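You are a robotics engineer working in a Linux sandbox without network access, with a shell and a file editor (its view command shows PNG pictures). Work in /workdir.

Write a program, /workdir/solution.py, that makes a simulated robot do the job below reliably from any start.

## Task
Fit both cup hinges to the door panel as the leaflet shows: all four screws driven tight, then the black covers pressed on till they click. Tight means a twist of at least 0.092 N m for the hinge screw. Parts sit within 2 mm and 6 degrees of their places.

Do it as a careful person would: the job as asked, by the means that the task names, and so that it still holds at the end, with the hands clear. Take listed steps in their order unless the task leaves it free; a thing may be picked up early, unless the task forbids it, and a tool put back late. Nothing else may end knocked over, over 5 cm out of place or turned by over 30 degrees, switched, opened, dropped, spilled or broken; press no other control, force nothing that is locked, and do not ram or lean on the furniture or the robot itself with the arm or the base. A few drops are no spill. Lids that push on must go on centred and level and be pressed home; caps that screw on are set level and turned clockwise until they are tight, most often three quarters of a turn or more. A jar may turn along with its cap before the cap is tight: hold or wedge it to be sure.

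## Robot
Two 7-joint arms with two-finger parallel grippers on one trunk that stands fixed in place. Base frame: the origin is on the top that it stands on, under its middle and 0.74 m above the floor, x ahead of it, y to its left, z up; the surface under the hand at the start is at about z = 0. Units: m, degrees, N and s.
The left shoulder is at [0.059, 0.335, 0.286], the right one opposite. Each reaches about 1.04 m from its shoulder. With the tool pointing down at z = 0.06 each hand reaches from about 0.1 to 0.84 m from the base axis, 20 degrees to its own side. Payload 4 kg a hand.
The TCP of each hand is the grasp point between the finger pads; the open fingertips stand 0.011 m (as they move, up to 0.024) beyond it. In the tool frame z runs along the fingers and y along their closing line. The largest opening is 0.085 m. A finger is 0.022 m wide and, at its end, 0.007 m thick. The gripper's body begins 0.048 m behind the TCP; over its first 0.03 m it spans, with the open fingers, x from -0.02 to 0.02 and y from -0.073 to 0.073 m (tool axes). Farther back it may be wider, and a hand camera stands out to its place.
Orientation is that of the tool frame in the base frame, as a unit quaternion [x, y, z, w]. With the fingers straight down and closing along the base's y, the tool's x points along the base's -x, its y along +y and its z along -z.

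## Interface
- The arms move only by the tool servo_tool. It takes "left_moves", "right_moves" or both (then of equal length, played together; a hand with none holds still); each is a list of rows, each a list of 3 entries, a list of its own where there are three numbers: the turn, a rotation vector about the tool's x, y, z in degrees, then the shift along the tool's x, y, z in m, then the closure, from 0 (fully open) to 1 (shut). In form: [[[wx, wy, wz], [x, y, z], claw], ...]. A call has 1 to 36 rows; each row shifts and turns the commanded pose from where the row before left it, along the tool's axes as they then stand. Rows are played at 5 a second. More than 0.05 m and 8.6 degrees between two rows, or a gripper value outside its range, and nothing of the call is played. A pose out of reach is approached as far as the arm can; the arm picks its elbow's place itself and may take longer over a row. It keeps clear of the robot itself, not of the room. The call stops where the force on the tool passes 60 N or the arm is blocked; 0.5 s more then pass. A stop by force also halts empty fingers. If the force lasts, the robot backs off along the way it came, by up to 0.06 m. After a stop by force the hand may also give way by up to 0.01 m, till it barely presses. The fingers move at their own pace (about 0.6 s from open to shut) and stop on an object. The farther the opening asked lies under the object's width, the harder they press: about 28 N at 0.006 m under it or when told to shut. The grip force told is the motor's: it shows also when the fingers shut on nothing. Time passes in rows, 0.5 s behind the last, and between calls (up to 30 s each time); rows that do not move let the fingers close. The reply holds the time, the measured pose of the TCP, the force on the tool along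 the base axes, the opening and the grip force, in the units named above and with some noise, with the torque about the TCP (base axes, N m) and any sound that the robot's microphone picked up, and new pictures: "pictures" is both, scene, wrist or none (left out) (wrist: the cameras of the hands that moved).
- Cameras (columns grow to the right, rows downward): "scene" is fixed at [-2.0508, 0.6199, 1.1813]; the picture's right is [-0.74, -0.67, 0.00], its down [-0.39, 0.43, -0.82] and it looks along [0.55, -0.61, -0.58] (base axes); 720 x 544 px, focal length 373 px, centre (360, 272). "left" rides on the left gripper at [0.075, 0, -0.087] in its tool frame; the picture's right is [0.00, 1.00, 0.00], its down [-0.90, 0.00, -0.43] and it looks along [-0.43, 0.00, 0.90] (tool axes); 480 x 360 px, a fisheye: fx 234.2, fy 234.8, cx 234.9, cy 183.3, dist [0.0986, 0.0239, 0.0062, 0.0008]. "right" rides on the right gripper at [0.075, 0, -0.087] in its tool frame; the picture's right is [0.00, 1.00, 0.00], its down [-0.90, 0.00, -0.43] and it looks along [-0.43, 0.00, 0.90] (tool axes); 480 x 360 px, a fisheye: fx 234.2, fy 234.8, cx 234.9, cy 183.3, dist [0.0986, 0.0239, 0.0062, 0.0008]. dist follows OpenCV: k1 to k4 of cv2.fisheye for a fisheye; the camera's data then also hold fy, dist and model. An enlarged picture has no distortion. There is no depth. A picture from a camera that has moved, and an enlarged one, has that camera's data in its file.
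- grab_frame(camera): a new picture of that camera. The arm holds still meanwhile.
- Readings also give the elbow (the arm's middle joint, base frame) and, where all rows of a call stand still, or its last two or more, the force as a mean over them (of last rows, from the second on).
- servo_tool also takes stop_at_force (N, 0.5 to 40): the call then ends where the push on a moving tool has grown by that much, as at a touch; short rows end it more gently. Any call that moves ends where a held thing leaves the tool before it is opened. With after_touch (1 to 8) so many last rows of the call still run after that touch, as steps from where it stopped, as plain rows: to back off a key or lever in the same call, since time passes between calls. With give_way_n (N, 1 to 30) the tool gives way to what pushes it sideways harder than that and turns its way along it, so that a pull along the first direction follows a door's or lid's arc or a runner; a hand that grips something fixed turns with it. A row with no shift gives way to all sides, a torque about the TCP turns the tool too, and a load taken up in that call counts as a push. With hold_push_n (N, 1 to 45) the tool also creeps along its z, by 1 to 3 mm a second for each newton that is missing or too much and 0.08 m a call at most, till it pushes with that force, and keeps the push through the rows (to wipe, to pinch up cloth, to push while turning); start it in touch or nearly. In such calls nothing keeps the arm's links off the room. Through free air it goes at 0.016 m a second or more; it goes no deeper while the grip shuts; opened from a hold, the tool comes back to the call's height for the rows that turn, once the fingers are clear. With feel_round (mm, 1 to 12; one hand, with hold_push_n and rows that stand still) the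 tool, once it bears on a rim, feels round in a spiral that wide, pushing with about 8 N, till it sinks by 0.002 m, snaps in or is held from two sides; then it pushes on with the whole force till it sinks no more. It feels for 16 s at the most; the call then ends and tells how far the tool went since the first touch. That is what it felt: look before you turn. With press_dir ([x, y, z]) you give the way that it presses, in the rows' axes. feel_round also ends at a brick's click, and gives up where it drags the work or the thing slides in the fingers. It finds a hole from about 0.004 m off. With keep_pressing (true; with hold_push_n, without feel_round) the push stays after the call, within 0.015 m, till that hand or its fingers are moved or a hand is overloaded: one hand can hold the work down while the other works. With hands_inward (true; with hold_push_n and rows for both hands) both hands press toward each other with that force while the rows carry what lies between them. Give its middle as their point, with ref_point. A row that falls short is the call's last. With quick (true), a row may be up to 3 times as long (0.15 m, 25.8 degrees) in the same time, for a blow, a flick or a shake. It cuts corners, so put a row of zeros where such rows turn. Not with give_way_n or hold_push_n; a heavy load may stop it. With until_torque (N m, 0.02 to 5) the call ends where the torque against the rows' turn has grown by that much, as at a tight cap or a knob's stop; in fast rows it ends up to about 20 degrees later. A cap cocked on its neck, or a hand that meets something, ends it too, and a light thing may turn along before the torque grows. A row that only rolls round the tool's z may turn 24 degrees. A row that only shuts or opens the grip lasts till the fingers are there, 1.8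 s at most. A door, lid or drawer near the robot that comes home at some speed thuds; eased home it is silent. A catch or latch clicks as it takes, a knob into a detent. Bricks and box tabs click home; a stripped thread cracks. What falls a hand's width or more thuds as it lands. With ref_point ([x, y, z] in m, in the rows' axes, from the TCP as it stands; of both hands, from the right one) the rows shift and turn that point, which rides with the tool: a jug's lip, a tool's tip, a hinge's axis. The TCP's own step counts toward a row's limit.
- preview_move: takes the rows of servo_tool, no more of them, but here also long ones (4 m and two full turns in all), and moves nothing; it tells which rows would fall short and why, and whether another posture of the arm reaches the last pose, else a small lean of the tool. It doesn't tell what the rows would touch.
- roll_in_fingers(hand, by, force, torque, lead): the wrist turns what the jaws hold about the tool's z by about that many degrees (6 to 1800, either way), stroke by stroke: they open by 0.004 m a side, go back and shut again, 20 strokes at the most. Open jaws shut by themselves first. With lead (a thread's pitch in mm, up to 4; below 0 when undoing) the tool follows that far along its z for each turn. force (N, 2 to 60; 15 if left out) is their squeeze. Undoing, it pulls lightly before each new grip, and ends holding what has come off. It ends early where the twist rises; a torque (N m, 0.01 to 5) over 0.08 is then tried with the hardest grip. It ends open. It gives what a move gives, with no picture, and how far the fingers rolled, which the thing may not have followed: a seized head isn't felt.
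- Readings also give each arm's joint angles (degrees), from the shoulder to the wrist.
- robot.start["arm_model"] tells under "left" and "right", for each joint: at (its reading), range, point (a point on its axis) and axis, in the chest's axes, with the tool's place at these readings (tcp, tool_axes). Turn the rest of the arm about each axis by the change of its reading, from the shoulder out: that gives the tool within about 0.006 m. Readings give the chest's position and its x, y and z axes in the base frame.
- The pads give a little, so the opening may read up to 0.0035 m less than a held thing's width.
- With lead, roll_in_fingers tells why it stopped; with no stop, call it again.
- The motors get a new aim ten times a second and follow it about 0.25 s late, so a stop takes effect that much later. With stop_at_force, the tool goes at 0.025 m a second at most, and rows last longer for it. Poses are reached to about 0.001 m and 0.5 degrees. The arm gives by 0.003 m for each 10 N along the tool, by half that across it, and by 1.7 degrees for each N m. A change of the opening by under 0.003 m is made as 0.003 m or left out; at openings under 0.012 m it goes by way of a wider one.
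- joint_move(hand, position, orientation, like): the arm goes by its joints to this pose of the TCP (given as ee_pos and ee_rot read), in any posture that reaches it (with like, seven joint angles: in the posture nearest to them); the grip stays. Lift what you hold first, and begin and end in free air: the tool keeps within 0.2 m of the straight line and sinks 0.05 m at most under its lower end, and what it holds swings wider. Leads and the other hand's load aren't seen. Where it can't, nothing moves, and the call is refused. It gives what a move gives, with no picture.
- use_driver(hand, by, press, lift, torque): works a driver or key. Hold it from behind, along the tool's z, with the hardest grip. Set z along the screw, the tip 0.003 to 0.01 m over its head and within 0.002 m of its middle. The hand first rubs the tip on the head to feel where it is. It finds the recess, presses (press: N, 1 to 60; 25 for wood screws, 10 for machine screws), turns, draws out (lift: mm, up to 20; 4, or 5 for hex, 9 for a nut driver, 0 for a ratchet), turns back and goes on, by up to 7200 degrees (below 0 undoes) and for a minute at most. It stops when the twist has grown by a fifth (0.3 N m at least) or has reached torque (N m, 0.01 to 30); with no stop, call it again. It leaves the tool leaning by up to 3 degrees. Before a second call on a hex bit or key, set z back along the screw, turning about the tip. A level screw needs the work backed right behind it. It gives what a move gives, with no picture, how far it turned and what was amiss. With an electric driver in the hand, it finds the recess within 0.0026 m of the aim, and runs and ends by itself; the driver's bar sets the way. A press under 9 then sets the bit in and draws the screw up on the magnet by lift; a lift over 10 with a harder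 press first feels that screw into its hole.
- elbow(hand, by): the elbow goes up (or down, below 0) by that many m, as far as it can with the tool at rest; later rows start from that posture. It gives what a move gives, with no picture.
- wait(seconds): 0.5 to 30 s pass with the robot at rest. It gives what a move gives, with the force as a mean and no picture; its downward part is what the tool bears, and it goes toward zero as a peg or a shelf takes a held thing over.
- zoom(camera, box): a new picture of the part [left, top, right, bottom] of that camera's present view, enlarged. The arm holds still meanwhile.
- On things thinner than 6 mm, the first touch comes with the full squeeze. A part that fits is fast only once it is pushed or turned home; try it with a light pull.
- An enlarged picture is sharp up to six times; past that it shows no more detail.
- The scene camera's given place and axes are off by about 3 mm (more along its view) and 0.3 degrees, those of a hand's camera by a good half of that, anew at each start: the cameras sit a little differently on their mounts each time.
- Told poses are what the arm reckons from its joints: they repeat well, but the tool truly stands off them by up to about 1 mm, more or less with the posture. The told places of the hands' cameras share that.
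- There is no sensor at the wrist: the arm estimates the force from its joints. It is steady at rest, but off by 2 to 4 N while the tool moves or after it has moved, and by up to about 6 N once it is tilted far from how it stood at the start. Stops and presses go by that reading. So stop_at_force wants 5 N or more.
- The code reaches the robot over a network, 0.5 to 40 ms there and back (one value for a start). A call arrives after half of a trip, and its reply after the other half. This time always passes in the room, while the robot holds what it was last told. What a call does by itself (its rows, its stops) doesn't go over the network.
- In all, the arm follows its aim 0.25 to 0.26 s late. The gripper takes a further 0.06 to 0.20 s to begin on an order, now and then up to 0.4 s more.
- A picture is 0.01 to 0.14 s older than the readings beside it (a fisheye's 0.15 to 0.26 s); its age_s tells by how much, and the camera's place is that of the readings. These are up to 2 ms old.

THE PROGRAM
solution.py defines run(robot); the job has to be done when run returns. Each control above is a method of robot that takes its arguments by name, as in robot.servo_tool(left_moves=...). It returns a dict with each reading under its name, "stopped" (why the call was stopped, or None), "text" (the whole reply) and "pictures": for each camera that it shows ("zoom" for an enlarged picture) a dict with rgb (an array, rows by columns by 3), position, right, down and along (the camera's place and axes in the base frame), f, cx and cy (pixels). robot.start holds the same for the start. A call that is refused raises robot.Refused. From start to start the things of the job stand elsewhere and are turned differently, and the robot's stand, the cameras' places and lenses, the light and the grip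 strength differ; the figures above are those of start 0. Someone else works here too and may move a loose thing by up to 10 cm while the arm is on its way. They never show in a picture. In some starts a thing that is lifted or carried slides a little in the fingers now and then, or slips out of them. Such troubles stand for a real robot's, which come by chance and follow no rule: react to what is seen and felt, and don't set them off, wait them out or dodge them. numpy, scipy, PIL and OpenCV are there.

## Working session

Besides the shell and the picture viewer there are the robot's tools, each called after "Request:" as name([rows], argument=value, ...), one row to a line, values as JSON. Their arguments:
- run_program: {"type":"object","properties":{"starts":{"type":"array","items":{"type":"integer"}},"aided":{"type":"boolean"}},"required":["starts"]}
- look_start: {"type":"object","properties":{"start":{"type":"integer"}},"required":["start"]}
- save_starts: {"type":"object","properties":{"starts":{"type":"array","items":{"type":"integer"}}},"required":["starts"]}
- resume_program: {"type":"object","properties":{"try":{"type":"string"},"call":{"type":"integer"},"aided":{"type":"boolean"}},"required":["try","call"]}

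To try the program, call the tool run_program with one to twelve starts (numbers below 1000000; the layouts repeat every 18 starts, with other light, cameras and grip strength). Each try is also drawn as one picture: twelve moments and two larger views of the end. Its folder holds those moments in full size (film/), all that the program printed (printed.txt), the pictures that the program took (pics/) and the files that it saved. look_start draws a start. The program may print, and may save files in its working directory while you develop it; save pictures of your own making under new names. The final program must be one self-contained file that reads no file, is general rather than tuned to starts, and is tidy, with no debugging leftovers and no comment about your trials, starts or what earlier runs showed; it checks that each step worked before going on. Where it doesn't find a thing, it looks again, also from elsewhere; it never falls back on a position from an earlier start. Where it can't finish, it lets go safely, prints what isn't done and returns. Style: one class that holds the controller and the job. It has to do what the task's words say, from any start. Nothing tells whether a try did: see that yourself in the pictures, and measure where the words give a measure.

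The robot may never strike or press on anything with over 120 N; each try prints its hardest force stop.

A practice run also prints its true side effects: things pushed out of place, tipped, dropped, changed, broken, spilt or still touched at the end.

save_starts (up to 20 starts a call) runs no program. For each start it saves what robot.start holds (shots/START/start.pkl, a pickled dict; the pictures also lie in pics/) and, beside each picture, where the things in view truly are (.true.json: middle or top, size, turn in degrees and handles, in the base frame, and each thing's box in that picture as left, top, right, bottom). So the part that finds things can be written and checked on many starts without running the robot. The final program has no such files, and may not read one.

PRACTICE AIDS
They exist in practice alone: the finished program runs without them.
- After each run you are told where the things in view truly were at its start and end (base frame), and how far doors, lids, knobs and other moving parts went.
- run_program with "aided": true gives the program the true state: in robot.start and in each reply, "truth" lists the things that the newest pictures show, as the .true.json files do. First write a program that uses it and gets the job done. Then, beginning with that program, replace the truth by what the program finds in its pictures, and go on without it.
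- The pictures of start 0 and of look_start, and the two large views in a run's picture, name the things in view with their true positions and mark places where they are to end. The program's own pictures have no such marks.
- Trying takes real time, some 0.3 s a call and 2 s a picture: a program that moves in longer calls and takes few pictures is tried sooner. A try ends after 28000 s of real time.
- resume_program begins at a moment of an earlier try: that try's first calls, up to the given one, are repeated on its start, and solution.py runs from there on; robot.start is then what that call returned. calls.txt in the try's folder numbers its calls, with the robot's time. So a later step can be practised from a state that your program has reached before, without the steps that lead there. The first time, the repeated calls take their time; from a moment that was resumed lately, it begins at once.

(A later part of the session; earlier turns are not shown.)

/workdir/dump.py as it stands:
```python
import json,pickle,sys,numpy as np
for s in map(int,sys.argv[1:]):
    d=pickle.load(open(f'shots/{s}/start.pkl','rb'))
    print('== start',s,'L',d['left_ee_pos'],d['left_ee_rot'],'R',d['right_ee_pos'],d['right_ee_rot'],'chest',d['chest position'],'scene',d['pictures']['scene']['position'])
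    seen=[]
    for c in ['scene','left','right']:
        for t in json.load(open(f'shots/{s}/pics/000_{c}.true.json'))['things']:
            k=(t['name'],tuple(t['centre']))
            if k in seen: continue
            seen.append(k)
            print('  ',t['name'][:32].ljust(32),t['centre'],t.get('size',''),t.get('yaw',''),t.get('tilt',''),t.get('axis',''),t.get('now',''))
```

```bash
cd /workdir; python3 dump.py 9 10 11 12 13 14 15 16 17
```

```text
== start 9 L [0.5361, 0.0886, 0.2676] [0.0, 1.0, 0.0, 0.0] R [0.43, -0.3326, 0.3088] [0.0, 1.0, 0.0, 0.001] chest [-0.0, -0.0001, 0.2859] scene [-1.5024  1.1284  1.5771]
   laminated door panel             [0.331, 0.083, 0.009] [0.3, 0.2, 0.018] -90.0 0  
   cup hinge                        [0.272, -0.194, 0.038] [0.06, 0.035, 0.076] -8.0 0  
   cup hinge                        [0.471, -0.146, 0.038] [0.06, 0.035, 0.076] 69.0 0  
   hinge screw                      [0.178, -0.122, 0.003] [0.009, 0.009, 0.017] 104.0 79  
   hinge screw                      [0.301, -0.11, 0.003] [0.009, 0.009, 0.017] 122.0 79  
   hinge screw                      [0.137, 0.002, 0.003] [0.009, 0.009, 0.017] -150.0 79  
   hinge screw                      [0.205, -0.209, 0.003] [0.009, 0.009, 0.017] 106.0 79  
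   hinge cover                      [0.386, -0.169, 0.005] [0.066, 0.023, 0.01] 3.0 0  
   hinge cover                      [0.118, -0.06, 0.005] [0.066, 0.023, 0.01] 8.0 0  
   door hinges leaflet              [0.625, 0.103, 0.133] [0.42, 0.193, 0.265] -89.0 0  
   plywood drawer bottom            [0.472, -0.37, 0.084] [0.193, 0.143, 0.005] -90.0 93  
   electric cross screwdriver       [0.43, 0.282, 0.159] [0.042, 0.042, 0.134] 0.0 0  
   way bar (green end pushed in: it [0.43, 0.277, 0.108]    [0.0, -1.0, -0.01] 0.005
   long divider                     [0.439, -0.37, 0.032] [0.188, 0.005, 0.04] -90.0 0  
   long divider                     [0.403, -0.37, 0.032] [0.188, 0.005, 0.04] -90.0 0  
   short divider                    [0.367, -0.37, 0.032] [0.117, 0.005, 0.04] -90.0 0  
== start 10 L [0.4246, 0.1765, 0.3408] [0.0, 1.0, 0.0, 0.001] R [0.5092, -0.2854, 0.2451] [0.0, 1.0, 0.0, 0.0] chest [0.0, -0.0001, 0.2859] scene [-1.3584 -2.9807  0.6888]
   laminated door panel             [0.386, 0.063, 0.009] [0.3, 0.2, 0.018] -84.0 0  
   cup hinge                        [0.4, -0.195, 0.038] [0.06, 0.035, 0.076] -17.0 0  
   cup hinge                        [0.556, -0.211, 0.038] [0.06, 0.035, 0.076] 119.0 0  
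   hinge screw                      [0.293, -0.193, 0.003] [0.009, 0.009, 0.017] -23.0 79  
   hinge screw                      [0.129, 0.133, 0.003] [0.009, 0.009, 0.017] -103.0 79  
   hinge screw                      [0.203, -0.168, 0.003] [0.009, 0.009, 0.017] 28.0 79  
   hinge screw                      [0.15, -0.045, 0.003] [0.009, 0.009, 0.017] 135.0 79  
   hinge cover                      [0.218, -0.055, 0.005] [0.066, 0.023, 0.01] -157.0 0  
   hinge cover                      [0.278, -0.18, 0.005] [0.066, 0.023, 0.01] -113.0 0  
   plywood drawer bottom            [0.472, -0.37, 0.084] [0.193, 0.143, 0.005] -90.0 93  
   electric cross screwdriver       [0.43, 0.282, 0.159] [0.042, 0.042, 0.134] 0.0 0  
   long divider                     [0.439, -0.37, 0.032] [0.188, 0.005, 0.04] -90.0 0  
   long divider                     [0.403, -0.37, 0.032] [0.188, 0.005, 0.04] -90.0 0  
   way bar (green end pushed in: it [0.43, 0.277, 0.108]    [0.0, -1.0, -0.01] 0.005
   short divider                    [0.367, -0.37, 0.032] [0.117, 0.005, 0.04] -90.0 0  
   divider rack                     [0.385, -0.37, 0.013] [0.092, 0.216, 0.026] -90.0 0  
== start 11 L [0.5407, 0.0504, 0.3214] [0.0, 1.0, 0.0, 0.0] R [0.5028, -0.3028, 0.2745] [0.0, 1.0, 0.0, 0.001] chest [0.0001, -0.0, 0.2858] scene [-1.1428 -3.4385  0.6836]
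   laminated door panel             [0.348, 0.057, 0.009] [0.3, 0.2, 0.018] -83.0 0  
   cup hinge                        [0.287, -0.185, 0.038] [0.06, 0.035, 0.076] -146.0 0  
   cup hinge                        [0.467, -0.23, 0.038] [0.06, 0.035, 0.076] -9.0 0  
   hinge screw                      [0.181, -0.206, 0.003] [0.009, 0.009, 0.017] 165.0 79  
   hinge screw                      [0.167, -0.094, 0.003] [0.009, 0.009, 0.017] 110.0 79  
   hinge screw                      [0.395, -0.145, 0.003] [0.009, 0.009, 0.017] -161.0 79  
   hinge cover                      [0.2, -0.079, 0.005] [0.066, 0.023, 0.01] -92.0 0  
   hinge cover                      [0.119, -0.074, 0.005] [0.066, 0.023, 0.01] -23.0 0  
   plywood drawer bottom            [0.472, -0.37, 0.084] [0.193, 0.143, 0.005] -90.0 93  
   long divider                     [0.439, -0.37, 0.032] [0.188, 0.005, 0.04] -90.0 0  
   door hinges leaflet              [0.607, 0.153, 0.133] [0.42, 0.193, 0.265] -88.0 0  
   long divider                     [0.403, -0.37, 0.032] [0.188, 0.005, 0.04] -90.0 0  
   short divider                    [0.367, -0.37, 0.032] [0.117, 0.005, 0.04] -90.0 0  
   divider rack                     [0.385, -0.37, 0.013] [0.092, 0.216, 0.026] -90.0 0  
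   electric cross screwdriver       [0.43, 0.282, 0.159] [0.042, 0.042, 0.134] 0.0 0  
   short divider                    [0.331, -0.37, 0.032] [0.117, 0.005, 0.04] -90.0 0  
== start 12 L [0.4426, 0.1277, 0.2816] [0.002, 1.0, 0.001, -0.001] R [0.4882, -0.2394, 0.3147] [0.0, 1.0, 0.0, 0.001] chest [0.0001, -0.0002, 0.2857] scene [-1.1896 -3.1339  1.5532]
   laminated door panel             [0.344, 0.069, 0.009] [0.3, 0.2, 0.018] -91.0 0  
   cup hinge                        [0.478, -0.229, 0.038] [0.06, 0.035, 0.076] 0.0 0  
   cup hinge                        [0.316, -0.223, 0.038] [0.06, 0.035, 0.076] 77.0 0  
   hinge screw                      [0.282, -0.132, 0.004] [0.009, 0.009, 0.017] 156.0 78  
   hinge screw                      [0.096, 0.116, 0.003] [0.009, 0.009, 0.017] 41.0 79  
   hinge screw                      [0.232, -0.233, 0.003] [0.009, 0.009, 0.017] 47.0 79  
   hinge screw                      [0.162, -0.123, 0.003] [0.009, 0.009, 0.017] -87.0 79  
   hinge cover                      [0.213, -0.162, 0.005] [0.066, 0.023, 0.01] 88.0 0  
   hinge cover                      [0.409, -0.159, 0.005] [0.066, 0.023, 0.01] 148.0 0  
   electric cross screwdriver       [0.43, 0.282, 0.159] [0.042, 0.042, 0.134] 0.0 0  
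   way bar (green end pushed in: it [0.43, 0.277, 0.108]    [0.0, -1.0, -0.01] 0.005
   door hinges leaflet              [0.613, 0.068, 0.133] [0.42, 0.193, 0.265] -86.0 0  
   plywood drawer bottom            [0.472, -0.37, 0.084] [0.193, 0.143, 0.005] -90.0 93  
   electric cross screwdriver shaft [0.43, 0.283, 0.055]    [0.0, -0.01, 1.0] -0.0
   tool block                       [0.43, 0.283, 0.035] [0.105, 0.07, 0.07] 0.0 0  
   long divider                     [0.439, -0.37, 0.032] [0.188, 0.005, 0.04] -90.0 0  
== start 13 L [0.4006, 0.226, 0.3438] [-0.001, 1.0, -0.002, 0.001] R [0.4396, -0.1358, 0.2624] [0.0, 1.0, 0.0, 0.0] chest [0.0, -0.0, 0.2856] scene [-1.1252 -3.7689  1.0099]
   laminated door panel             [0.371, 0.142, 0.009] [0.3, 0.2, 0.018] -94.0 0  
   cup hinge                        [0.189, 0.039, 0.038] [0.06, 0.035, 0.076] 120.0 0  
   cup hinge                        [0.57, -0.125, 0.038] [0.06, 0.035, 0.076] -34.0 0  
   hinge screw                      [0.196, -0.03, 0.003] [0.009, 0.009, 0.017] 111.0 79  
   hinge screw                      [0.124, 0.057, 0.014] [0.009, 0.009, 0.017] -91.0 79  
   hinge screw                      [0.216, -0.092, 0.003] [0.009, 0.009, 0.017] 155.0 79  
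   hinge screw                      [0.139, 0.177, 0.003] [0.009, 0.009, 0.017] 175.0 79  
   hinge cover                      [0.121, 0.04, 0.005] [0.066, 0.023, 0.01] -109.0 0  
   hinge cover                      [0.241, -0.167, 0.005] [0.066, 0.023, 0.01] 19.0 0  
   plywood drawer bottom            [0.472, -0.27, 0.084] [0.193, 0.143, 0.005] -90.0 93  
   electric cross screwdriver       [0.43, 0.382, 0.159] [0.042, 0.042, 0.134] 0.0 0  
   long divider                     [0.439, -0.27, 0.032] [0.188, 0.005, 0.04] -90.0 0  
   long divider                     [0.403, -0.27, 0.032] [0.188, 0.005, 0.04] -90.0 0  
   short divider                    [0.367, -0.27, 0.032] [0.117, 0.005, 0.04] -90.0 0  
   way bar (green end pushed in: it [0.43, 0.377, 0.108]    [0.0, -1.0, -0.01] 0.005
   short divider                    [0.331, -0.27, 0.032] [0.117, 0.005, 0.04] -90.0 0  
== start 14 L [0.4908, 0.2329, 0.3091] [0.0, 1.0, 0.0, 0.0] R [0.4916, -0.2328, 0.2649] [0.001, 1.0, 0.001, 0.001] chest [-0.0002, 0.0001, 0.2858] scene [-0.6473  0.8198  1.5208]
   laminated door panel             [0.359, 0.072, 0.009] [0.3, 0.2, 0.018] -87.0 0  
   cup hinge                        [0.242, -0.222, 0.038] [0.06, 0.035, 0.076] -76.0 0  
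   cup hinge                        [0.565, -0.221, 0.038] [0.06, 0.035, 0.076] -43.0 0  
   hinge screw                      [0.128, -0.064, 0.003] [0.009, 0.009, 0.017] 142.0 79  
   hinge screw                      [0.138, 0.05, 0.003] [0.009, 0.009, 0.017] 154.0 79  
   hinge screw                      [0.182, -0.051, 0.003] [0.009, 0.009, 0.017] -169.0 79  
   hinge screw                      [0.216, 0.146, 0.004] [0.009, 0.009, 0.017] -12.0 78  
   hinge cover                      [0.255, -0.115, 0.005] [0.066, 0.023, 0.01] 5.0 0  
   hinge cover                      [0.386, -0.171, 0.005] [0.066, 0.023, 0.01] -175.0 0  
   electric cross screwdriver       [0.43, 0.282, 0.159] [0.042, 0.042, 0.134] 0.0 0  
   way bar (green end pushed in: it [0.43, 0.277, 0.108]    [0.0, -1.0, -0.01] 0.005
   plywood drawer bottom            [0.472, -0.37, 0.084] [0.193, 0.143, 0.005] -90.0 93  
   electric cross screwdriver shaft [0.43, 0.283, 0.055]    [0.0, -0.01, 1.0] -0.0
   door hinges leaflet              [0.6, 0.122, 0.133] [0.42, 0.193, 0.265] -89.0 0  
   long divider                     [0.439, -0.37, 0.032] [0.188, 0.005, 0.04] -90.0 0  
   long divider                     [0.403, -0.37, 0.032] [0.188, 0.005, 0.04] -90.0 0  
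== start 15 L [0.4509, 0.0921, 0.2429] [0.0, 1.0, -0.001, 0.001] R [0.4726, -0.2684, 0.2714] [0.0, 1.0, 0.001, 0.001] chest [-0.0, -0.0001, 0.2861] scene [-1.7925  0.5214  1.4918]
   laminated door panel             [0.335, 0.107, 0.009] [0.3, 0.2, 0.018] -86.0 0  
   cup hinge                        [0.505, -0.15, 0.038] [0.06, 0.035, 0.076] 161.0 0  
   cup hinge                        [0.24, -0.099, 0.038] [0.06, 0.035, 0.076] 1.0 0  
   hinge screw                      [0.19, 0.337, 0.003] [0.009, 0.009, 0.017] -23.0 79  
   hinge screw                      [0.187, -0.116, 0.003] [0.009, 0.009, 0.017] 95.0 79  
   hinge screw                      [0.115, -0.079, 0.003] [0.009, 0.009, 0.017] 162.0 79  
   hinge screw                      [0.113, -0.112, 0.003] [0.009, 0.009, 0.017] 68.0 79  
   hinge cover                      [0.073, 0.068, 0.005] [0.066, 0.023, 0.01] -107.0 0  
   hinge cover                      [0.141, -0.018, 0.005] [0.066, 0.023, 0.01] -1.0 0  
   door hinges leaflet              [0.576, 0.11, 0.133] [0.42, 0.193, 0.265] -89.0 0  
   plywood drawer bottom            [0.422, -0.32, 0.084] [0.193, 0.143, 0.005] -90.0 93  
   long divider                     [0.389, -0.32, 0.032] [0.188, 0.005, 0.04] -90.0 0  
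   electric cross screwdriver       [0.38, 0.332, 0.159] [0.042, 0.042, 0.134] 0.0 0  
   long divider                     [0.353, -0.32, 0.032] [0.188, 0.005, 0.04] -90.0 0  
   way bar (green end pushed in: it [0.38, 0.327, 0.108]    [0.0, -1.0, -0.01] 0.005
   short divider                    [0.317, -0.32, 0.032] [0.117, 0.005, 0.04] -90.0 0  
== start 16 L [0.4336, 0.1522, 0.3487] [-0.001, 1.0, 0.0, 0.0] R [0.4839, -0.2473, 0.3126] [0.0, 1.0, 0.001, 0.0] chest [-0.0, -0.0002, 0.2856] scene [-1.27   -2.6853  1.4655]
   laminated door panel             [0.363, 0.071, 0.009] [0.3, 0.2, 0.018] -88.0 0  
   cup hinge                        [0.166, -0.131, 0.038] [0.06, 0.035, 0.076] -156.0 0  
   cup hinge                        [0.445, -0.14, 0.038] [0.06, 0.035, 0.076] -95.0 0  
   hinge screw                      [0.143, 0.235, 0.003] [0.009, 0.009, 0.017] 94.0 79  
   hinge screw                      [0.138, 0.133, 0.004] [0.009, 0.009, 0.017] 68.0 78  
   hinge screw                      [0.293, -0.133, 0.004] [0.009, 0.009, 0.017] 47.0 78  
   hinge screw                      [0.323, -0.244, 0.004] [0.009, 0.009, 0.017] -87.0 78  
   hinge cover                      [0.354, -0.174, 0.005] [0.066, 0.023, 0.01] -88.0 0  
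   hinge cover                      [0.07, 0.1, 0.005] [0.066, 0.023, 0.01] -93.0 0  
   electric cross screwdriver       [0.43, 0.282, 0.159] [0.042, 0.042, 0.134] 0.0 0  
   plywood drawer bottom            [0.472, -0.37, 0.084] [0.193, 0.143, 0.005] -90.0 93  
   way bar (green end pushed in: it [0.43, 0.277, 0.108]    [0.0, -1.0, -0.01] 0.005
   long divider                     [0.439, -0.37, 0.032] [0.188, 0.005, 0.04] -90.0 0  
   long divider                     [0.403, -0.37, 0.032] [0.188, 0.005, 0.04] -90.0 0  
   electric cross screwdriver shaft [0.43, 0.283, 0.055]    [0.0, -0.01, 1.0] -0.0
   short divider                    [0.367, -0.37, 0.032] [0.117, 0.005, 0.04] -90.0 0  
== start 17 L [0.4475, 0.1063, 0.3084] [0.0, 1.0, 0.0, 0.0] R [0.5234, -0.3358, 0.2407] [0.0, 1.0, 0.0, 0.0] chest [0.0001, 0.0001, 0.286] scene [-1.3685  1.014   1.1933]
   laminated door panel             [0.355, 0.065, 0.009] [0.3, 0.2, 0.018] -90.0 0  
   cup hinge                        [0.344, -0.209, 0.038] [0.06, 0.035, 0.076] -94.0 0  
   cup hinge                        [0.409, -0.146, 0.038] [0.06, 0.035, 0.076] 61.0 0  
   hinge screw                      [0.142, 0.149, 0.003] [0.009, 0.009, 0.017] -104.0 79  
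   hinge screw                      [0.218, -0.085, 0.003] [0.009, 0.009, 0.017] -170.0 79  
   hinge screw                      [0.232, 0.191, 0.003] [0.009, 0.009, 0.017] -26.0 79  
   hinge screw                      [0.171, -0.096, 0.003] [0.009, 0.009, 0.017] 145.0 79  
   hinge cover                      [0.289, -0.15, 0.005] [0.066, 0.023, 0.01] -1.0 0  
   hinge cover                      [0.096, -0.109, 0.005] [0.066, 0.023, 0.01] -109.0 0  
   plywood drawer bottom            [0.472, -0.37, 0.084] [0.193, 0.143, 0.005] -90.0 93  
   electric cross screwdriver       [0.43, 0.282, 0.159] [0.042, 0.042, 0.134] 0.0 0  
   long divider                     [0.439, -0.37, 0.032] [0.188, 0.005, 0.04] -90.0 0  
   long divider                     [0.403, -0.37, 0.032] [0.188, 0.005, 0.04] -90.0 0  
   short divider                    [0.367, -0.37, 0.032] [0.117, 0.005, 0.04] -90.0 0  
   way bar (green end pushed in: it [0.43, 0.277, 0.108]    [0.0, -1.0, -0.01] 0.005
   divider rack                     [0.385, -0.37, 0.013] [0.092, 0.216, 0.026] -90.0 0  
```

```bash
cd /workdir; cat > mont.py <<'E'
import sys,cv2,numpy as np
def montage(files,out,cols=3,scale=1.0):
    ims=[cv2.imread(f) if isinstance(f,str) else f for f in files]
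    h=max(i.shape[0] for i in ims); w=max(i.shape[1] for i in ims)
    rows=(len(ims)+cols-1)//cols
    M=np.zeros((rows*h,cols*w,3),np.uint8)
    for k,i in enumerate(ims):
        r,c=divmod(k,cols); M[r*h:r*h+i.shape[0],c*w:c*w+i.shape[1]]=i
    if scale!=1: M=cv2.resize(M,None,fx=scale,fy=scale,interpolation=cv2.INTER_AREA if scale<1 else cv2.INTER_CUBIC)
    cv2.imwrite(out,M)
if __name__=='__main__':
    montage(sys.argv[4:],sys.argv[1],int(sys.argv[2]),float(sys.argv[3]))
E
python3 mont.py pics/m1.png 4 0.9 $(for s in 1 2 3 4 5 6 7 8; do echo shots/$s/pics/000_right.png shots/$s/pics/000_left.png; done)
python3 mont.py pics/m2.png 2 1 $(for s in 1 5 14 6; do echo shots/$s/pics/000_scene.png; done)
```

```text
(no output)
```

View /workdir/pics/m1.png

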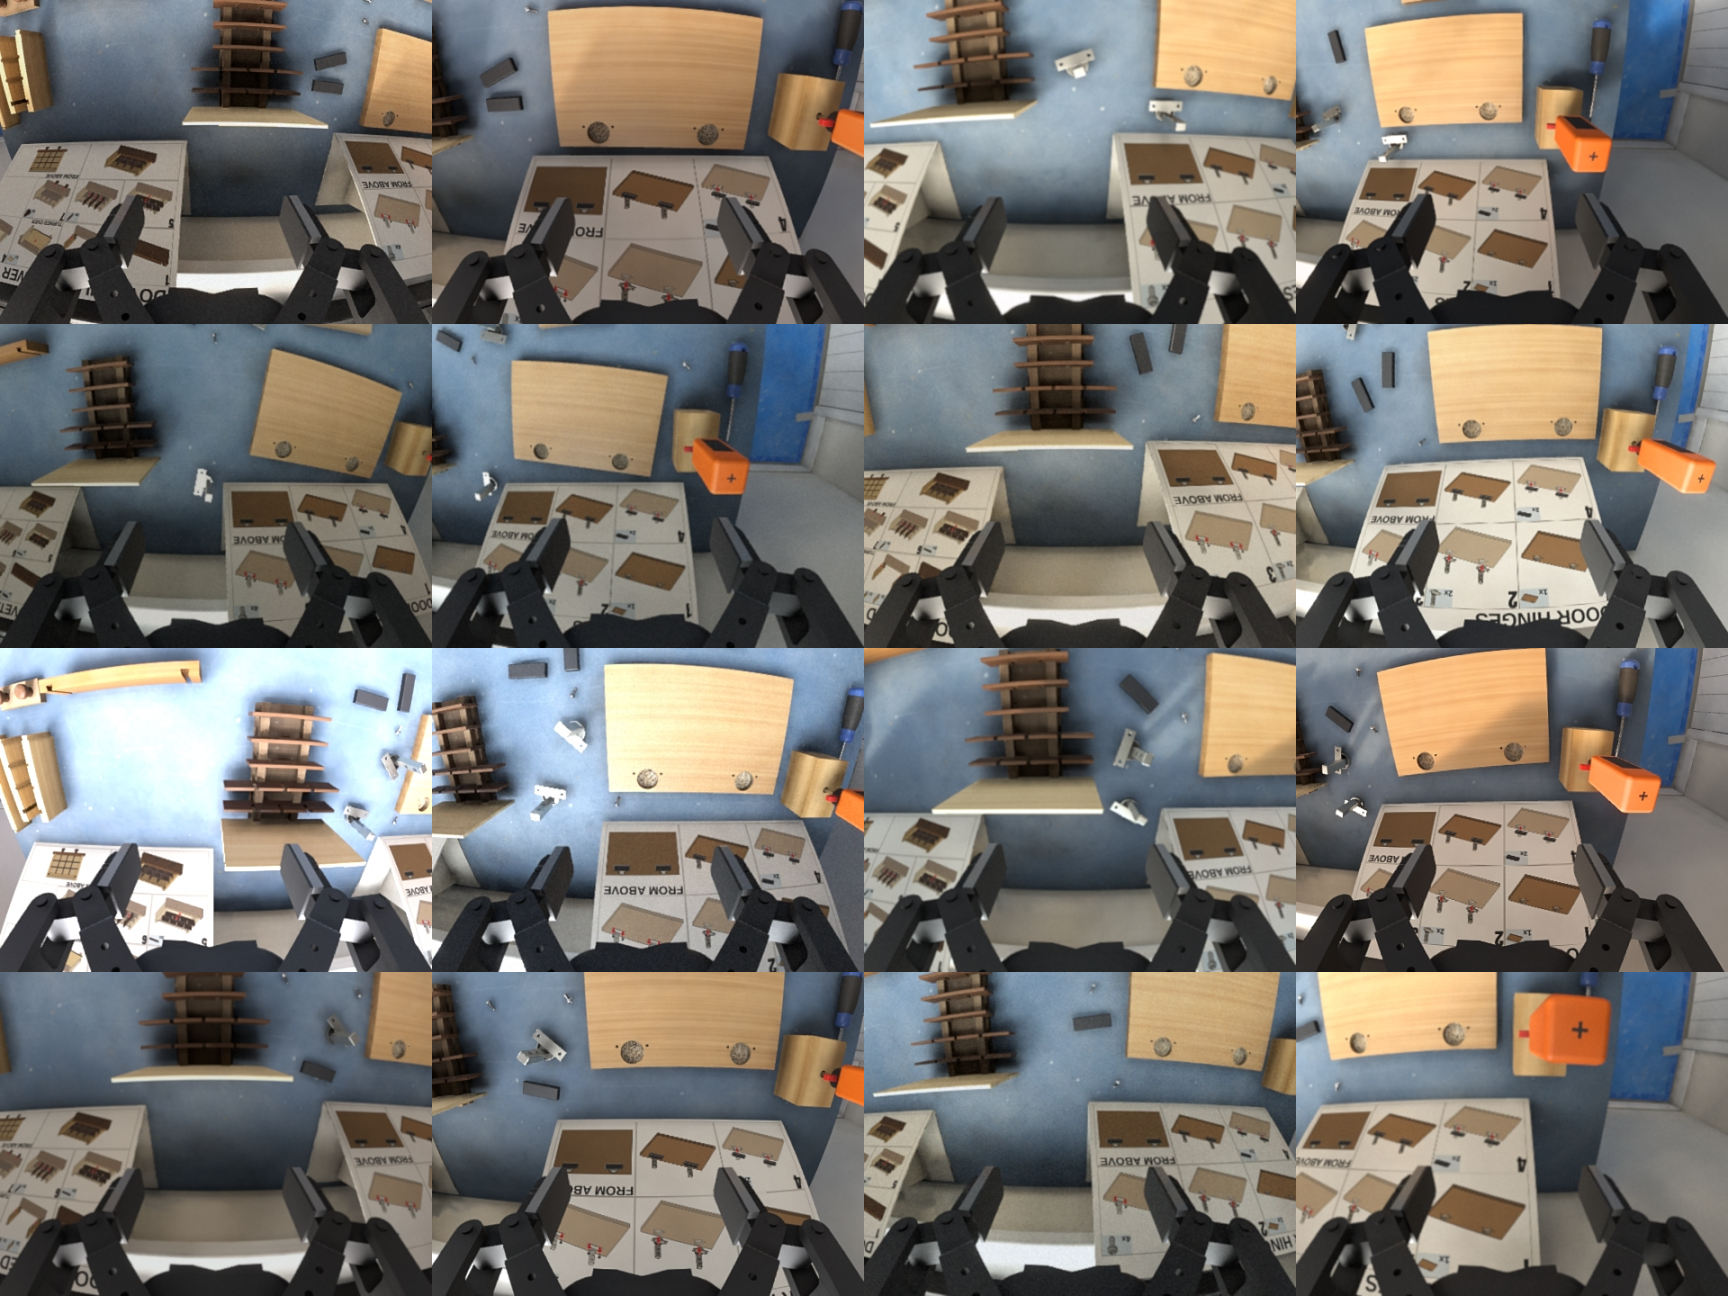

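View /workdir/pics/m2.png

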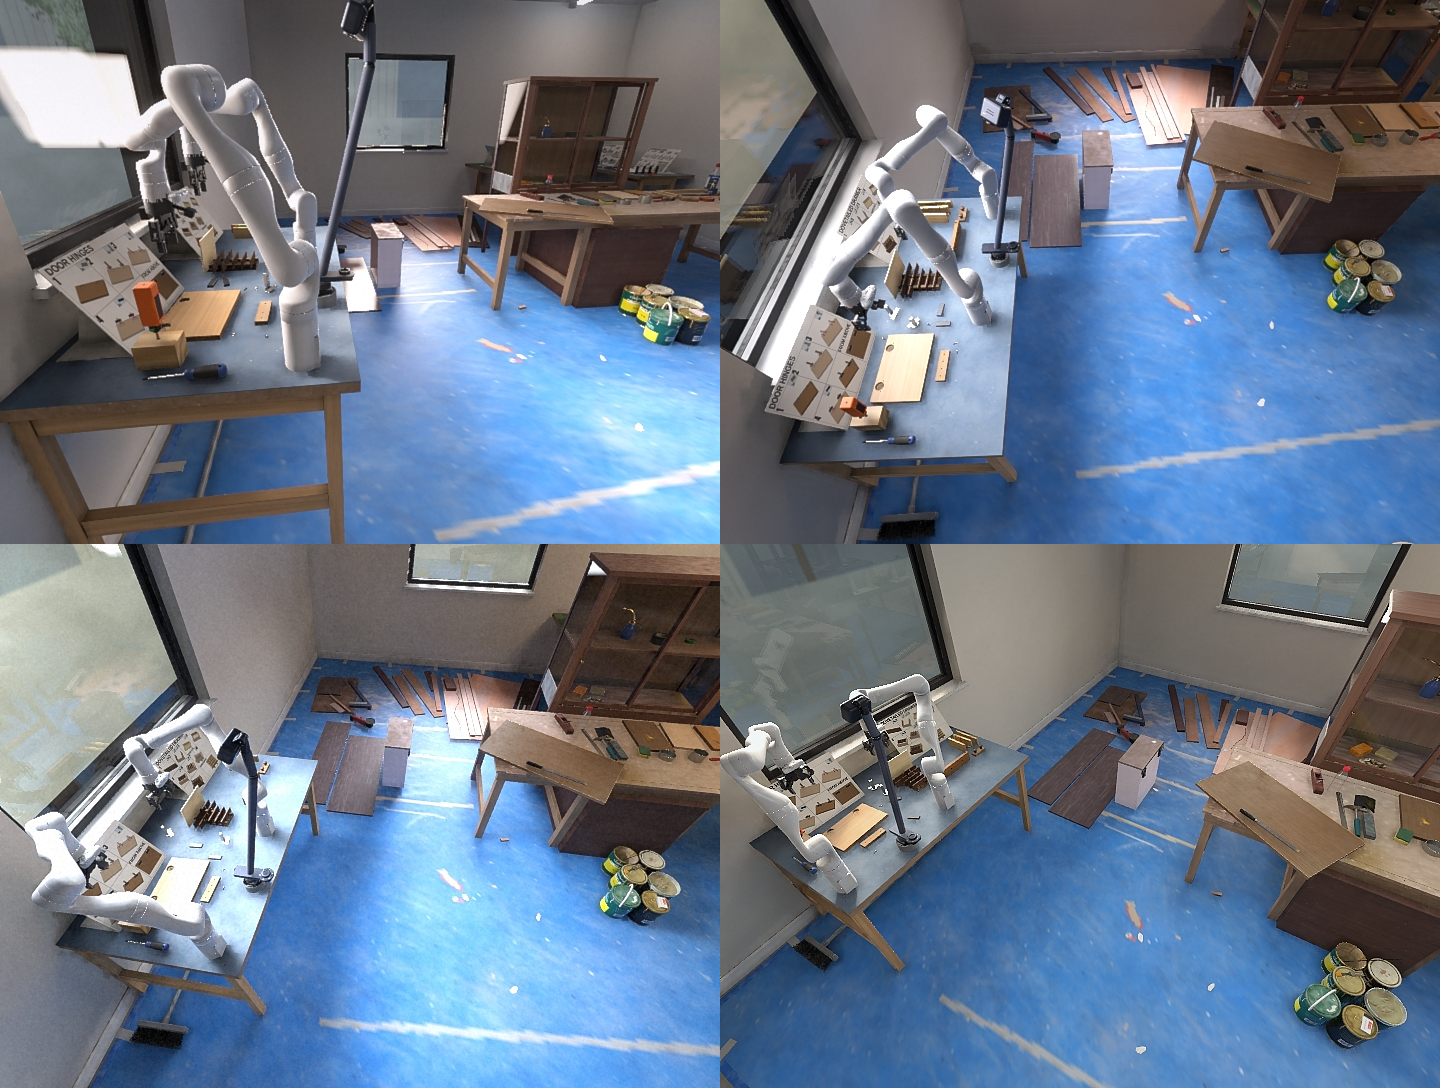

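```bash
cd /workdir; mkdir -p dev; cat > dev/base.py <<'E'
import numpy as np, cv2, pickle
from scipy.spatial.transform import Rotation as Rot

DOWN = np.array([[-1.0, 0, 0], [0, 1.0, 0], [0, 0, -1.0]])
def rz(deg): return Rot.from_euler('z', deg, degrees=True).as_matrix()
def ry(deg): return Rot.from_euler('y', deg, degrees=True).as_matrix()
def rx(deg): return Rot.from_euler('x', deg, degrees=True).as_matrix()
def down(yaw=0.0, pitch=0.0): return rz(yaw) @ ry(pitch) @ DOWN

class Base:
    def __init__(self, robot):
        self.robot = robot
        self.last = robot.start
        self.claw = {h: float(np.clip(1 - robot.start[h + '_opening'] / 0.085, 0, 1)) for h in ('left', 'right')}
        self.n = 0
    def call(self, name, **kw):
        self.last = r = getattr(self.robot, name)(**kw)
        return r
    def pos(self, h): return np.array(self.last[h + '_ee_pos'], float)
    def rot(self, h): return Rot.from_quat(self.last[h + '_ee_rot']).as_matrix()
    def rows(self, h, p, R, step=0.045, turn=8.0, claw=None):
        p0, R0 = self.pos(h), self.rot(h)
        w = Rot.from_matrix(R0.T @ R).as_rotvec()
        n = max(1, int(np.ceil(max(np.linalg.norm(p - p0) / step, np.degrees(np.linalg.norm(w)) / turn))))
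        out = []
        c = self.claw[h] if claw is None else claw
        for i in range(n):
            Ri = R0 @ Rot.from_rotvec(w * i / n).as_matrix()
            out.append([np.degrees(w / n).tolist(), (Ri.T @ (p - p0) / n).tolist(), c])
        return out
    def move(self, h, p, R=None, step=0.045, claw=None, **kw):
        R = self.rot(h) if R is None else R
        p = np.array(p, float)
        rows = self.rows(h, p, R, step, claw=claw)
        if claw is not None: self.claw[h] = claw
        for i in range(0, len(rows), 36):
            r = self.call('servo_tool', **{h + '_moves': rows[i:i + 36]}, **kw)
            if r['stopped']: break
        e = self.pos(h) - p
        ea = np.degrees(Rot.from_matrix(self.rot(h) @ R.T).as_rotvec())
        print('move', h, p.round(4), 'err', (e * 1000).round(1), ea.round(2), 'F', r[h + '_force'], 'stop', r['stopped'], 't', r['time'], 'J', r[h + '_joint angles'])
        return r
    def grab(self, cam, tag=''):
        r = self.call('grab_frame', camera=cam)
        self.save(r, r['pictures'][cam], tag or cam)
        return r['pictures'][cam]
    def zoom(self, cam, box, tag=''):
        r = self.call('zoom', camera=cam, box=[int(b) for b in box])
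        self.save(r, r['pictures']['zoom'], tag or 'zoom')
        return r['pictures']['zoom']
    def save(self, r, pic, tag):
        self.n += 1
        name = f'v{self.n:03d}_{tag}'
        cv2.imwrite(name + '.png', np.asarray(pic['rgb'])[..., ::-1])
        pickle.dump({'pic': pic, 'r': {k: v for k, v in r.items() if k != 'pictures'}}, open(name + '.pkl', 'wb'))
E
cat > dev/e1.py <<'E'
def run(robot):
    b = Base(robot)
    print(robot.start.get('truth'))
    b.move('left', [0.42, 0.13, 0.30], down(0, -20))
    p = b.grab('left')
    z = b.zoom('left', [120, 40, 360, 220])
    print({k: (v if k != 'rgb' else v.shape) for k, v in z.items()})
    print(b.last['text'])
    b.move('left', [0.40, 0.13, 0.22], down(0, -30))
    p = b.grab('left')
    for box in ([60, 40, 200, 145], [170, 40, 310, 145], [280, 40, 420, 145], [60, 130, 200, 235], [170, 130, 310, 235], [280, 130, 420, 235]):
        b.zoom('left', box)
    b.move('left', [0.30, 0.13, 0.28], down(0, 20))
    b.grab('left')
    b.move('left', [0.20, 0.10, 0.15], down(0, 20))
    b.grab('left')
    b.zoom('left', [120, 40, 360, 220])
    b.move('left', [0.30, 0.2, 0.30], down(0, 0))
    b.move('right', [0.33, -0.15, 0.31], down(0, 0))
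    b.move('right', [0.33, -0.138, 0.13], down(0, 0))
    b.grab('right')
    b.zoom('right', [160, 20, 320, 140])
    b.move('right', [0.33, -0.10, 0.13], down(0, -15))
    b.grab('right')
    print(b.last.get('truth'))
E
cat dev/base.py dev/e1.py > solution.py
```

```text
(no output)
```

Request:
run_program(starts=[0], aided=true)

```text
start 0: the program crashed; ended at 1 s after 3 calls; force stops 0; side effects: none; picture: runs/002_start0/film.png
truly, at the start (base frame, m): laminated door panel middle [0.305, 0.115, 0.009], turned -90.0 degrees; cup hinge middle [0.303, -0.138, 0.038], turned 154.0 degrees; cup hinge middle [0.408, -0.087, 0.038], turned -86.0 degrees; hinge screw middle [0.079, 0.067, 0.004], turned -77.0 degrees; hinge screw middle [0.193, -0.195, 0.004], turned 51.0 degrees; hinge screw middle [0.107, -0.022, 0.003], turned 76.0 degrees; hinge screw middle [0.091, 0.038, 0.003], turned 84.0 degrees; hinge cover middle [0.098, -0.13, 0.005], turned 176.0 degrees; hinge cover middle [0.49, -0.203, 0.005], turned 146.0 degrees; door hinges leaflet middle [0.556, 0.133, 0.133], turned -92.0 degrees; electric cross screwdriver middle [0.38, 0.332, 0.159], turned 0.0 degrees; plywood drawer bottom middle [0.422, -0.32, 0.084], turned -90.0 degrees; way bar (green end pushed in: it drives in; red: o middle [0.38, 0.327, 0.108], slid to 0.005 (shut -0.005, open 0.005); electric cross screwdriver shaft middle [0.38, 0.333, 0.055], turned to -0.0 degrees (shut 0.0, open 360.0); tool block middle [0.38, 0.333, 0.035], turned 0.0 degrees; long divider middle [0.389, -0.32, 0.032], turned -90.0 degrees
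truly, at the end (base frame, m): laminated door panel middle [0.305, 0.115, 0.009], turned -90.0 degrees; cup hinge middle [0.303, -0.138, 0.038], turned 154.0 degrees; cup hinge middle [0.408, -0.087, 0.038], turned -86.0 degrees; hinge screw middle [0.079, 0.067, 0.004], turned -77.0 degrees; hinge screw middle [0.193, -0.195, 0.004], turned 51.0 degrees; hinge screw middle [0.107, -0.022, 0.003], turned 76.0 degrees; hinge screw middle [0.091, 0.038, 0.003], turned 84.0 degrees; hinge cover middle [0.098, -0.13, 0.005], turned 176.0 degrees; hinge cover middle [0.49, -0.203, 0.005], turned 146.0 degrees; plywood drawer bottom middle [0.422, -0.32, 0.084], turned -90.0 degrees; electric cross screwdriver middle [0.38, 0.332, 0.159], turned 0.0 degrees; door hinges leaflet middle [0.556, 0.133, 0.133], turned -92.0 degrees; way bar (green end pushed in: it drives in; red: o middle [0.38, 0.327, 0.108], slid to 0.005 (shut -0.005, open 0.005); long divider middle [0.389, -0.32, 0.032], turned -90.0 degrees; long divider middle [0.353, -0.32, 0.032], turned -90.0 degrees; short divider middle [0.317, -0.32, 0.032], turned -90.0 degrees
truly, parts that move: way bar (green end pushed in: it drives in; red: o slides from -5 (shut) to 5 (open) mm: 5 at the start, 5 to 5 on the way, 5 at the end; electric cross screwdriver shaft turns from 0 (shut) to 360 (open) degrees: -0 at the start, -0 to -0 on the way, -0 at the end
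0.011]}, {'name': 'hinge cover', 'centre': [0.49, -0.203, 0.005], 'size': [0.066, 0.023, 0.01], 'yaw': 146.0, 'tilt': 0, 'foot_top_z': [0.0, 0.011]}, {'name': 'door hinges leaflet', 'centre': [0.556, 0.133, 0.133], 'size': [0.42, 0.193, 0.265], 'yaw': -92.0, 'tilt': 0, 'foot_top_z': [0.0, 0.265]}, {'name': 'electric cross screwdriver', 'centre': [0.38, 0.332, 0.159], 'size': [0.042, 0.042, 0.134], 'yaw': 0.0, 'tilt': 0, 'foot_top_z': [0.092, 0.226]}, {'name': 'plywood drawer bottom', 'centre': [0.422, -0.32, 0.084], 'size': [0.193, 0.143, 0.005], 'yaw': -90.0, 'tilt': 93, 'foot_top_z': [0.012, 0.155]}, {'name': 'way bar (green end pushed in: it drives in; red: o', 'centre': [0.38, 0.327, 0.108], 'moves': 'slides', 'axis': [0.0, -1.0, -0.01], 'now': 0.005, 'shut_open': [-0.005, 0.005]}, {'name': 'electric cross screwdriver shaft', 'centre': [0.38, 0.333, 0.055], 'moves': 'turns', 'axis': [0.0, -0.01, 1.0], 'pivot': [0.38, 0.333, 0.006], 'now': -0.0, 'shut_open': [0.0, 360.0]}, {'name': 'tool block', 'centre': [0.38, 0.333, 0.035], 'size': [0.105, 0.07, 0.07], 'yaw': 0.0, 'tilt': 0, 'foot_top_z': [0.0, 0.07]}, {'name': 'long divider', 'centre': [0.389, -0.32, 0.032], 'size': [0.188, 0.005, 0.04], 'yaw': -90.0, 'tilt': 0, 'foot_top_z': [0.012, 0.052]}]
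move left [0.42 0.13 0.3 ] err [ 0.  -0.8  0. ] [-0.04 -0.17  0.23] F [-0.2, -0.2, 0.3] stop None t 1.5 J [-6.1, 8.0, -49.7, 106.0, 24.0, 55.8, 125.9]
{'position': array([0.3202, 0.1288, 0.3558]), 'right': array([-0.0029,  1.    ,  0.001 ]), 'down': array([0.6985, 0.0013, 0.7156]), 'along': array([ 0.7156,  0.0027, -0.6985]), 'f': 401.3, 'cx': 228.2, 'cy': 349.7, 'age_s': 0.232, 'rgb': (480, 480, 3)}
1.71 times; it has an f, cx and cy of its own
Traceback (most recent call last):
  File "solution.py", line 64, in run
    b.move('left', [0.40, 0.13, 0.22], down(0, -30))
    ~~~~~~^^^^^^^^^^^^^^^^^^^^^^^^^^^^^^^^^^^^^^^^^^
  File "solution.py", line 34, in move
    rows = self.rows(h, p, R, step, claw=claw)
  File "solution.py", line 22, in rows
    p0, R0 = self.pos(h), self.rot(h)
             ~~~~~~~~^^^
  File "solution.py", line 19, in pos
    def pos(self, h): return np.array(self.last[h + '_ee_pos'], float)
                                      ~~~~~~~~~^^^^^^^^^^^^^^^
KeyError: 'left_ee_pos'
```

```bash
cd /workdir; python3 - <<'E'
s=open('dev/base.py').read()
s=s.replace("""        self.last = r = getattr(self.robot, name)(**kw)
""","""        r = getattr(self.robot, name)(**kw)
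        if 'left_ee_pos' in r: self.last = r
        self.reply = r
""")
open('dev/base.py','w').write(s)
s=open('dev/e1.py').read()
s=s.replace("    print(robot.start.get('truth'))\n","").replace("    print(b.last.get('truth'))\n","")
open('dev/e1.py','w').write(s)
E
cat dev/base.py dev/e1.py > solution.py; ls -R runs
```

```text
runs:
002_start0

runs/002_start0:
calls.txt
film
film.png
pics
printed.txt
solution.py
v001_left.pkl
v001_left.png
v002_zoom.pkl
v002_zoom.png

runs/002_start0/film:
00_0s.png
01_0s.png
02_0s.png
03_0s.png
04_0s.png
05_0s.png
06_1s.png
07_1s.png
08_1s.png
09_1s.png
10_1s.png
11_1s.png

runs/002_start0/pics:
000_left.json
000_left.png
000_right.json
000_right.png
000_scene.json
000_scene.png
002_left.json
002_left.png
003_zoom.json
003_zoom.png
```

Request:
run_program(starts=[0], aided=true)

```text
start 0: the program ran to its end; ended at 12 s after 23 calls; force stops 0; side effects: none; picture: runs/003_start0/film.png
truly, at the start (base frame, m): laminated door panel middle [0.305, 0.115, 0.009], turned -90.0 degrees; cup hinge middle [0.303, -0.138, 0.038], turned 154.0 degrees; cup hinge middle [0.408, -0.087, 0.038], turned -86.0 degrees; hinge screw middle [0.079, 0.067, 0.004], turned -77.0 degrees; hinge screw middle [0.193, -0.195, 0.004], turned 51.0 degrees; hinge screw middle [0.107, -0.022, 0.003], turned 76.0 degrees; hinge screw middle [0.091, 0.038, 0.003], turned 84.0 degrees; hinge cover middle [0.098, -0.13, 0.005], turned 176.0 degrees; hinge cover middle [0.49, -0.203, 0.005], turned 146.0 degrees; door hinges leaflet middle [0.556, 0.133, 0.133], turned -92.0 degrees; electric cross screwdriver middle [0.38, 0.332, 0.159], turned 0.0 degrees; plywood drawer bottom middle [0.422, -0.32, 0.084], turned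 -90.0 degrees; way bar (green end pushed in: it drives in; red: o middle [0.38, 0.327, 0.108], slid to 0.005 (shut -0.005, open 0.005); electric cross screwdriver shaft middle [0.38, 0.333, 0.055], turned to -0.0 degrees (shut 0.0, open 360.0); tool block middle [0.38, 0.333, 0.035], turned 0.0 degrees; long divider middle [0.389, -0.32, 0.032], turned -90.0 degrees
truly, at the end (base frame, m): laminated door panel middle [0.305, 0.115, 0.009], turned -90.0 degrees; cup hinge middle [0.303, -0.138, 0.038], turned 154.0 degrees; cup hinge middle [0.408, -0.087, 0.038], turned -86.0 degrees; hinge screw middle [0.079, 0.067, 0.004], turned -77.0 degrees; hinge screw middle [0.193, -0.195, 0.004], turned 51.0 degrees; hinge screw middle [0.107, -0.022, 0.003], turned 76.0 degrees; hinge screw middle [0.091, 0.038, 0.003], turned 84.0 degrees; hinge cover middle [0.098, -0.13, 0.005], turned 176.0 degrees; hinge cover middle [0.49, -0.203, 0.005], turned 146.0 degrees; short divider middle [0.317, -0.32, 0.032], turned -90.0 degrees; long divider middle [0.353, -0.32, 0.032], turned -90.0 degrees; plywood drawer bottom middle [0.422, -0.32, 0.084], turned -90.0 degrees; short divider middle [0.281, -0.32, 0.032], turned -90.0 degrees; long divider middle [0.389, -0.32, 0.032], turned -90.0 degrees; divider rack middle [0.335, -0.32, 0.013], turned -90.0 degrees; short divider middle [0.245, -0.32, 0.032], turned -90.0 degrees
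truly, parts that move: way bar (green end pushed in: it drives in; red: o slides from -5 (shut) to 5 (open) mm: 5 at the start, 5 to 5 on the way, 5 at the end; electric cross screwdriver shaft turns from 0 (shut) to 360 (open) degrees: -0 at the start, -0 to -0 on the way, -0 at the end
move left [0.42 0.13 0.3 ] err [-0.4 -0.4  0.1] [-0.15 -0.04  0.21] F [-0.2, 0.2, 0.3] stop None t 1.5 J [-6.4, 8.0, -49.7, 106.0, 23.5, 55.8, 126.5]
{'position': array([0.3201, 0.1295, 0.3564]), 'right': array([-0.002 ,  1.    , -0.0014]), 'down': array([0.7014, 0.0024, 0.7128]), 'along': array([ 7.128e-01,  4.000e-04, -7.014e-01]), 'f': 401.3, 'cx': 228.2, 'cy': 349.7, 'age_s': 0.252, 'rgb': (480, 480, 3)}
time: 1.5
left_ee_pos: [0.4196, 0.1296, 0.3001]
left_ee_rot: [-0.002, 0.985, -0.001, 0.174]
left_force: [-0.2, 0.2, 0.3]
left_wrist_torque: [-0.02, -0.01, -0.24]
left_opening: 0.0851
left_finger_force: 0.1
left_joint angles: [-6.4, 8.0, -49.7, 106.0, 23.5, 55.8, 126.5]
left_elbow: [0.1121, 0.3441, 0.7029]
right_ee_pos: [0.4545, -0.2978, 0.3128]
right_ee_rot: [0.0, 1.0, 0.0, 0.0]
right_force: [-0.1, 0.0, 0.0]
right_wrist_torque: [0.03, -0.06, -0.02]
right_opening: 0.0851
right_finger_force: 0.1
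right_joint angles: [-45.3, 36.1, -86.2, 89.7, 36.0, 88.0, 138.5]
right_elbow: [0.2227, -0.5101, 0.63]
left joints allow a turn about the tool's z of: [100.0, -310.0]
chest position: [0.0002, -0.0001, 0.2859]
chest axes: [[1.0, 0.0, 0.0], [0.0, 1.0, 0.0], [0.0, 0.0, 1.0]]
move left [0.4  0.13 0.22] err [ 0.8 -0.3  0. ] [ 0.23  0.09 -0.41] F [-0.7, 1.1, 2.4] stop None t 2.8 J [18.2, 8.2, -31.7, 126.3, 48.9, 36.1, 93.8]
move left [0.3  0.13 0.28] err [-0.7  0.9 -0.1] [-0.19 -0.19  0.27] F [1.5, 0.4, 0.3] stop None t 5.0 J [-3.4, 20.4, -44.9, 96.9, 1.1, 83.3, 138.0]
move left [0.2  0.1  0.15] err [-0.9  0.2  0.4] [0.13 0.17 0.09] F [1.5, 0.3, 2.2] stop None t 6.3 J [9.0, 26.0, -45.0, 120.3, 2.7, 53.3, 125.0]
move left [0.3 0.2 0.3] err [ 0.9 -0.3 -0.2] [-0.11  0.11 -0.11] F [-0.5, 0.4, -0.1] stop None t 7.9 J [-16.3, -3.3, -41.1, 110.3, -2.4, 72.2, 156.1]
move right [ 0.33 -0.15  0.31] err [ 0.  -0.4 -0.5] [-0.11 -0.11  0.  ] F [0.4, -0.4, 0.8] stop None t 9.6 J [-32.4, 23.4, -89.8, 101.5, 24.0, 79.4, 117.9]
move right [ 0.33  -0.138  0.13 ] err [-0.5  0.7 -0.1] [-0.11  0.11  0.  ] F [-0.1, 0.5, 0.4] stop None t 10.8 J [-10.4, 35.4, -65.7, 121.0, 42.3, 51.5, 99.8]
move right [ 0.33 -0.1   0.13] err [0.4 0.  0.6] [ 0.16 -0.17 -0.33] F [-0.4, 0.0, -1.6] stop None t 11.8 J [10.0, 25.8, -52.4, 127.8, 55.4, 41.3, 77.0]
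```

```bash
cd /workdir; ls runs/003_start0; cat runs/003_start0/calls.txt | cut -c1-200; python3 - <<'E'
import cv2,glob
from mont import montage
f=sorted(glob.glob('runs/003_start0/v*.png'))
montage([cv2.imread(x)[::-1,::-1] for x in f[:9]],'pics/m1.png',3)
montage([cv2.imread(x) for x in f[9:]],'pics/m2.png',3)
E
```

```text
calls.txt
film
film.png
pics
printed.txt
solution.py
v001_left.pkl
v001_left.png
v002_zoom.pkl
v002_zoom.png
v003_left.pkl
v003_left.png
v004_zoom.pkl
v004_zoom.png
v005_zoom.pkl
v005_zoom.png
v006_zoom.pkl
v006_zoom.png
v007_zoom.pkl
v007_zoom.png
v008_zoom.pkl
v008_zoom.png
v009_zoom.pkl
v009_zoom.png
v010_left.pkl
v010_left.png
v011_left.pkl
v011_left.png
v012_zoom.pkl
v012_zoom.png
v013_right.pkl
v013_right.png
v014_zoom.pkl
v014_zoom.png
v015_right.pkl
v015_right.png
1 1.5 s servo_tool
2 1.5 s grab_frame
3 1.5 s zoom
4 2.8 s servo_tool
5 2.8 s grab_frame
6 2.8 s zoom
7 2.8 s zoom
8 2.8 s zoom
9 2.9 s zoom
10 2.9 s zoom
11 2.9 s zoom
12 5.0 s servo_tool
13 5.0 s grab_frame
14 6.3 s servo_tool
15 6.3 s grab_frame
16 6.4 s zoom
17 7.9 s servo_tool
18 9.6 s servo_tool
19 10.8 s servo_tool
20 10.8 s grab_frame
21 10.9 s zoom
22 11.8 s servo_tool
23 11.8 s grab_frame
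```

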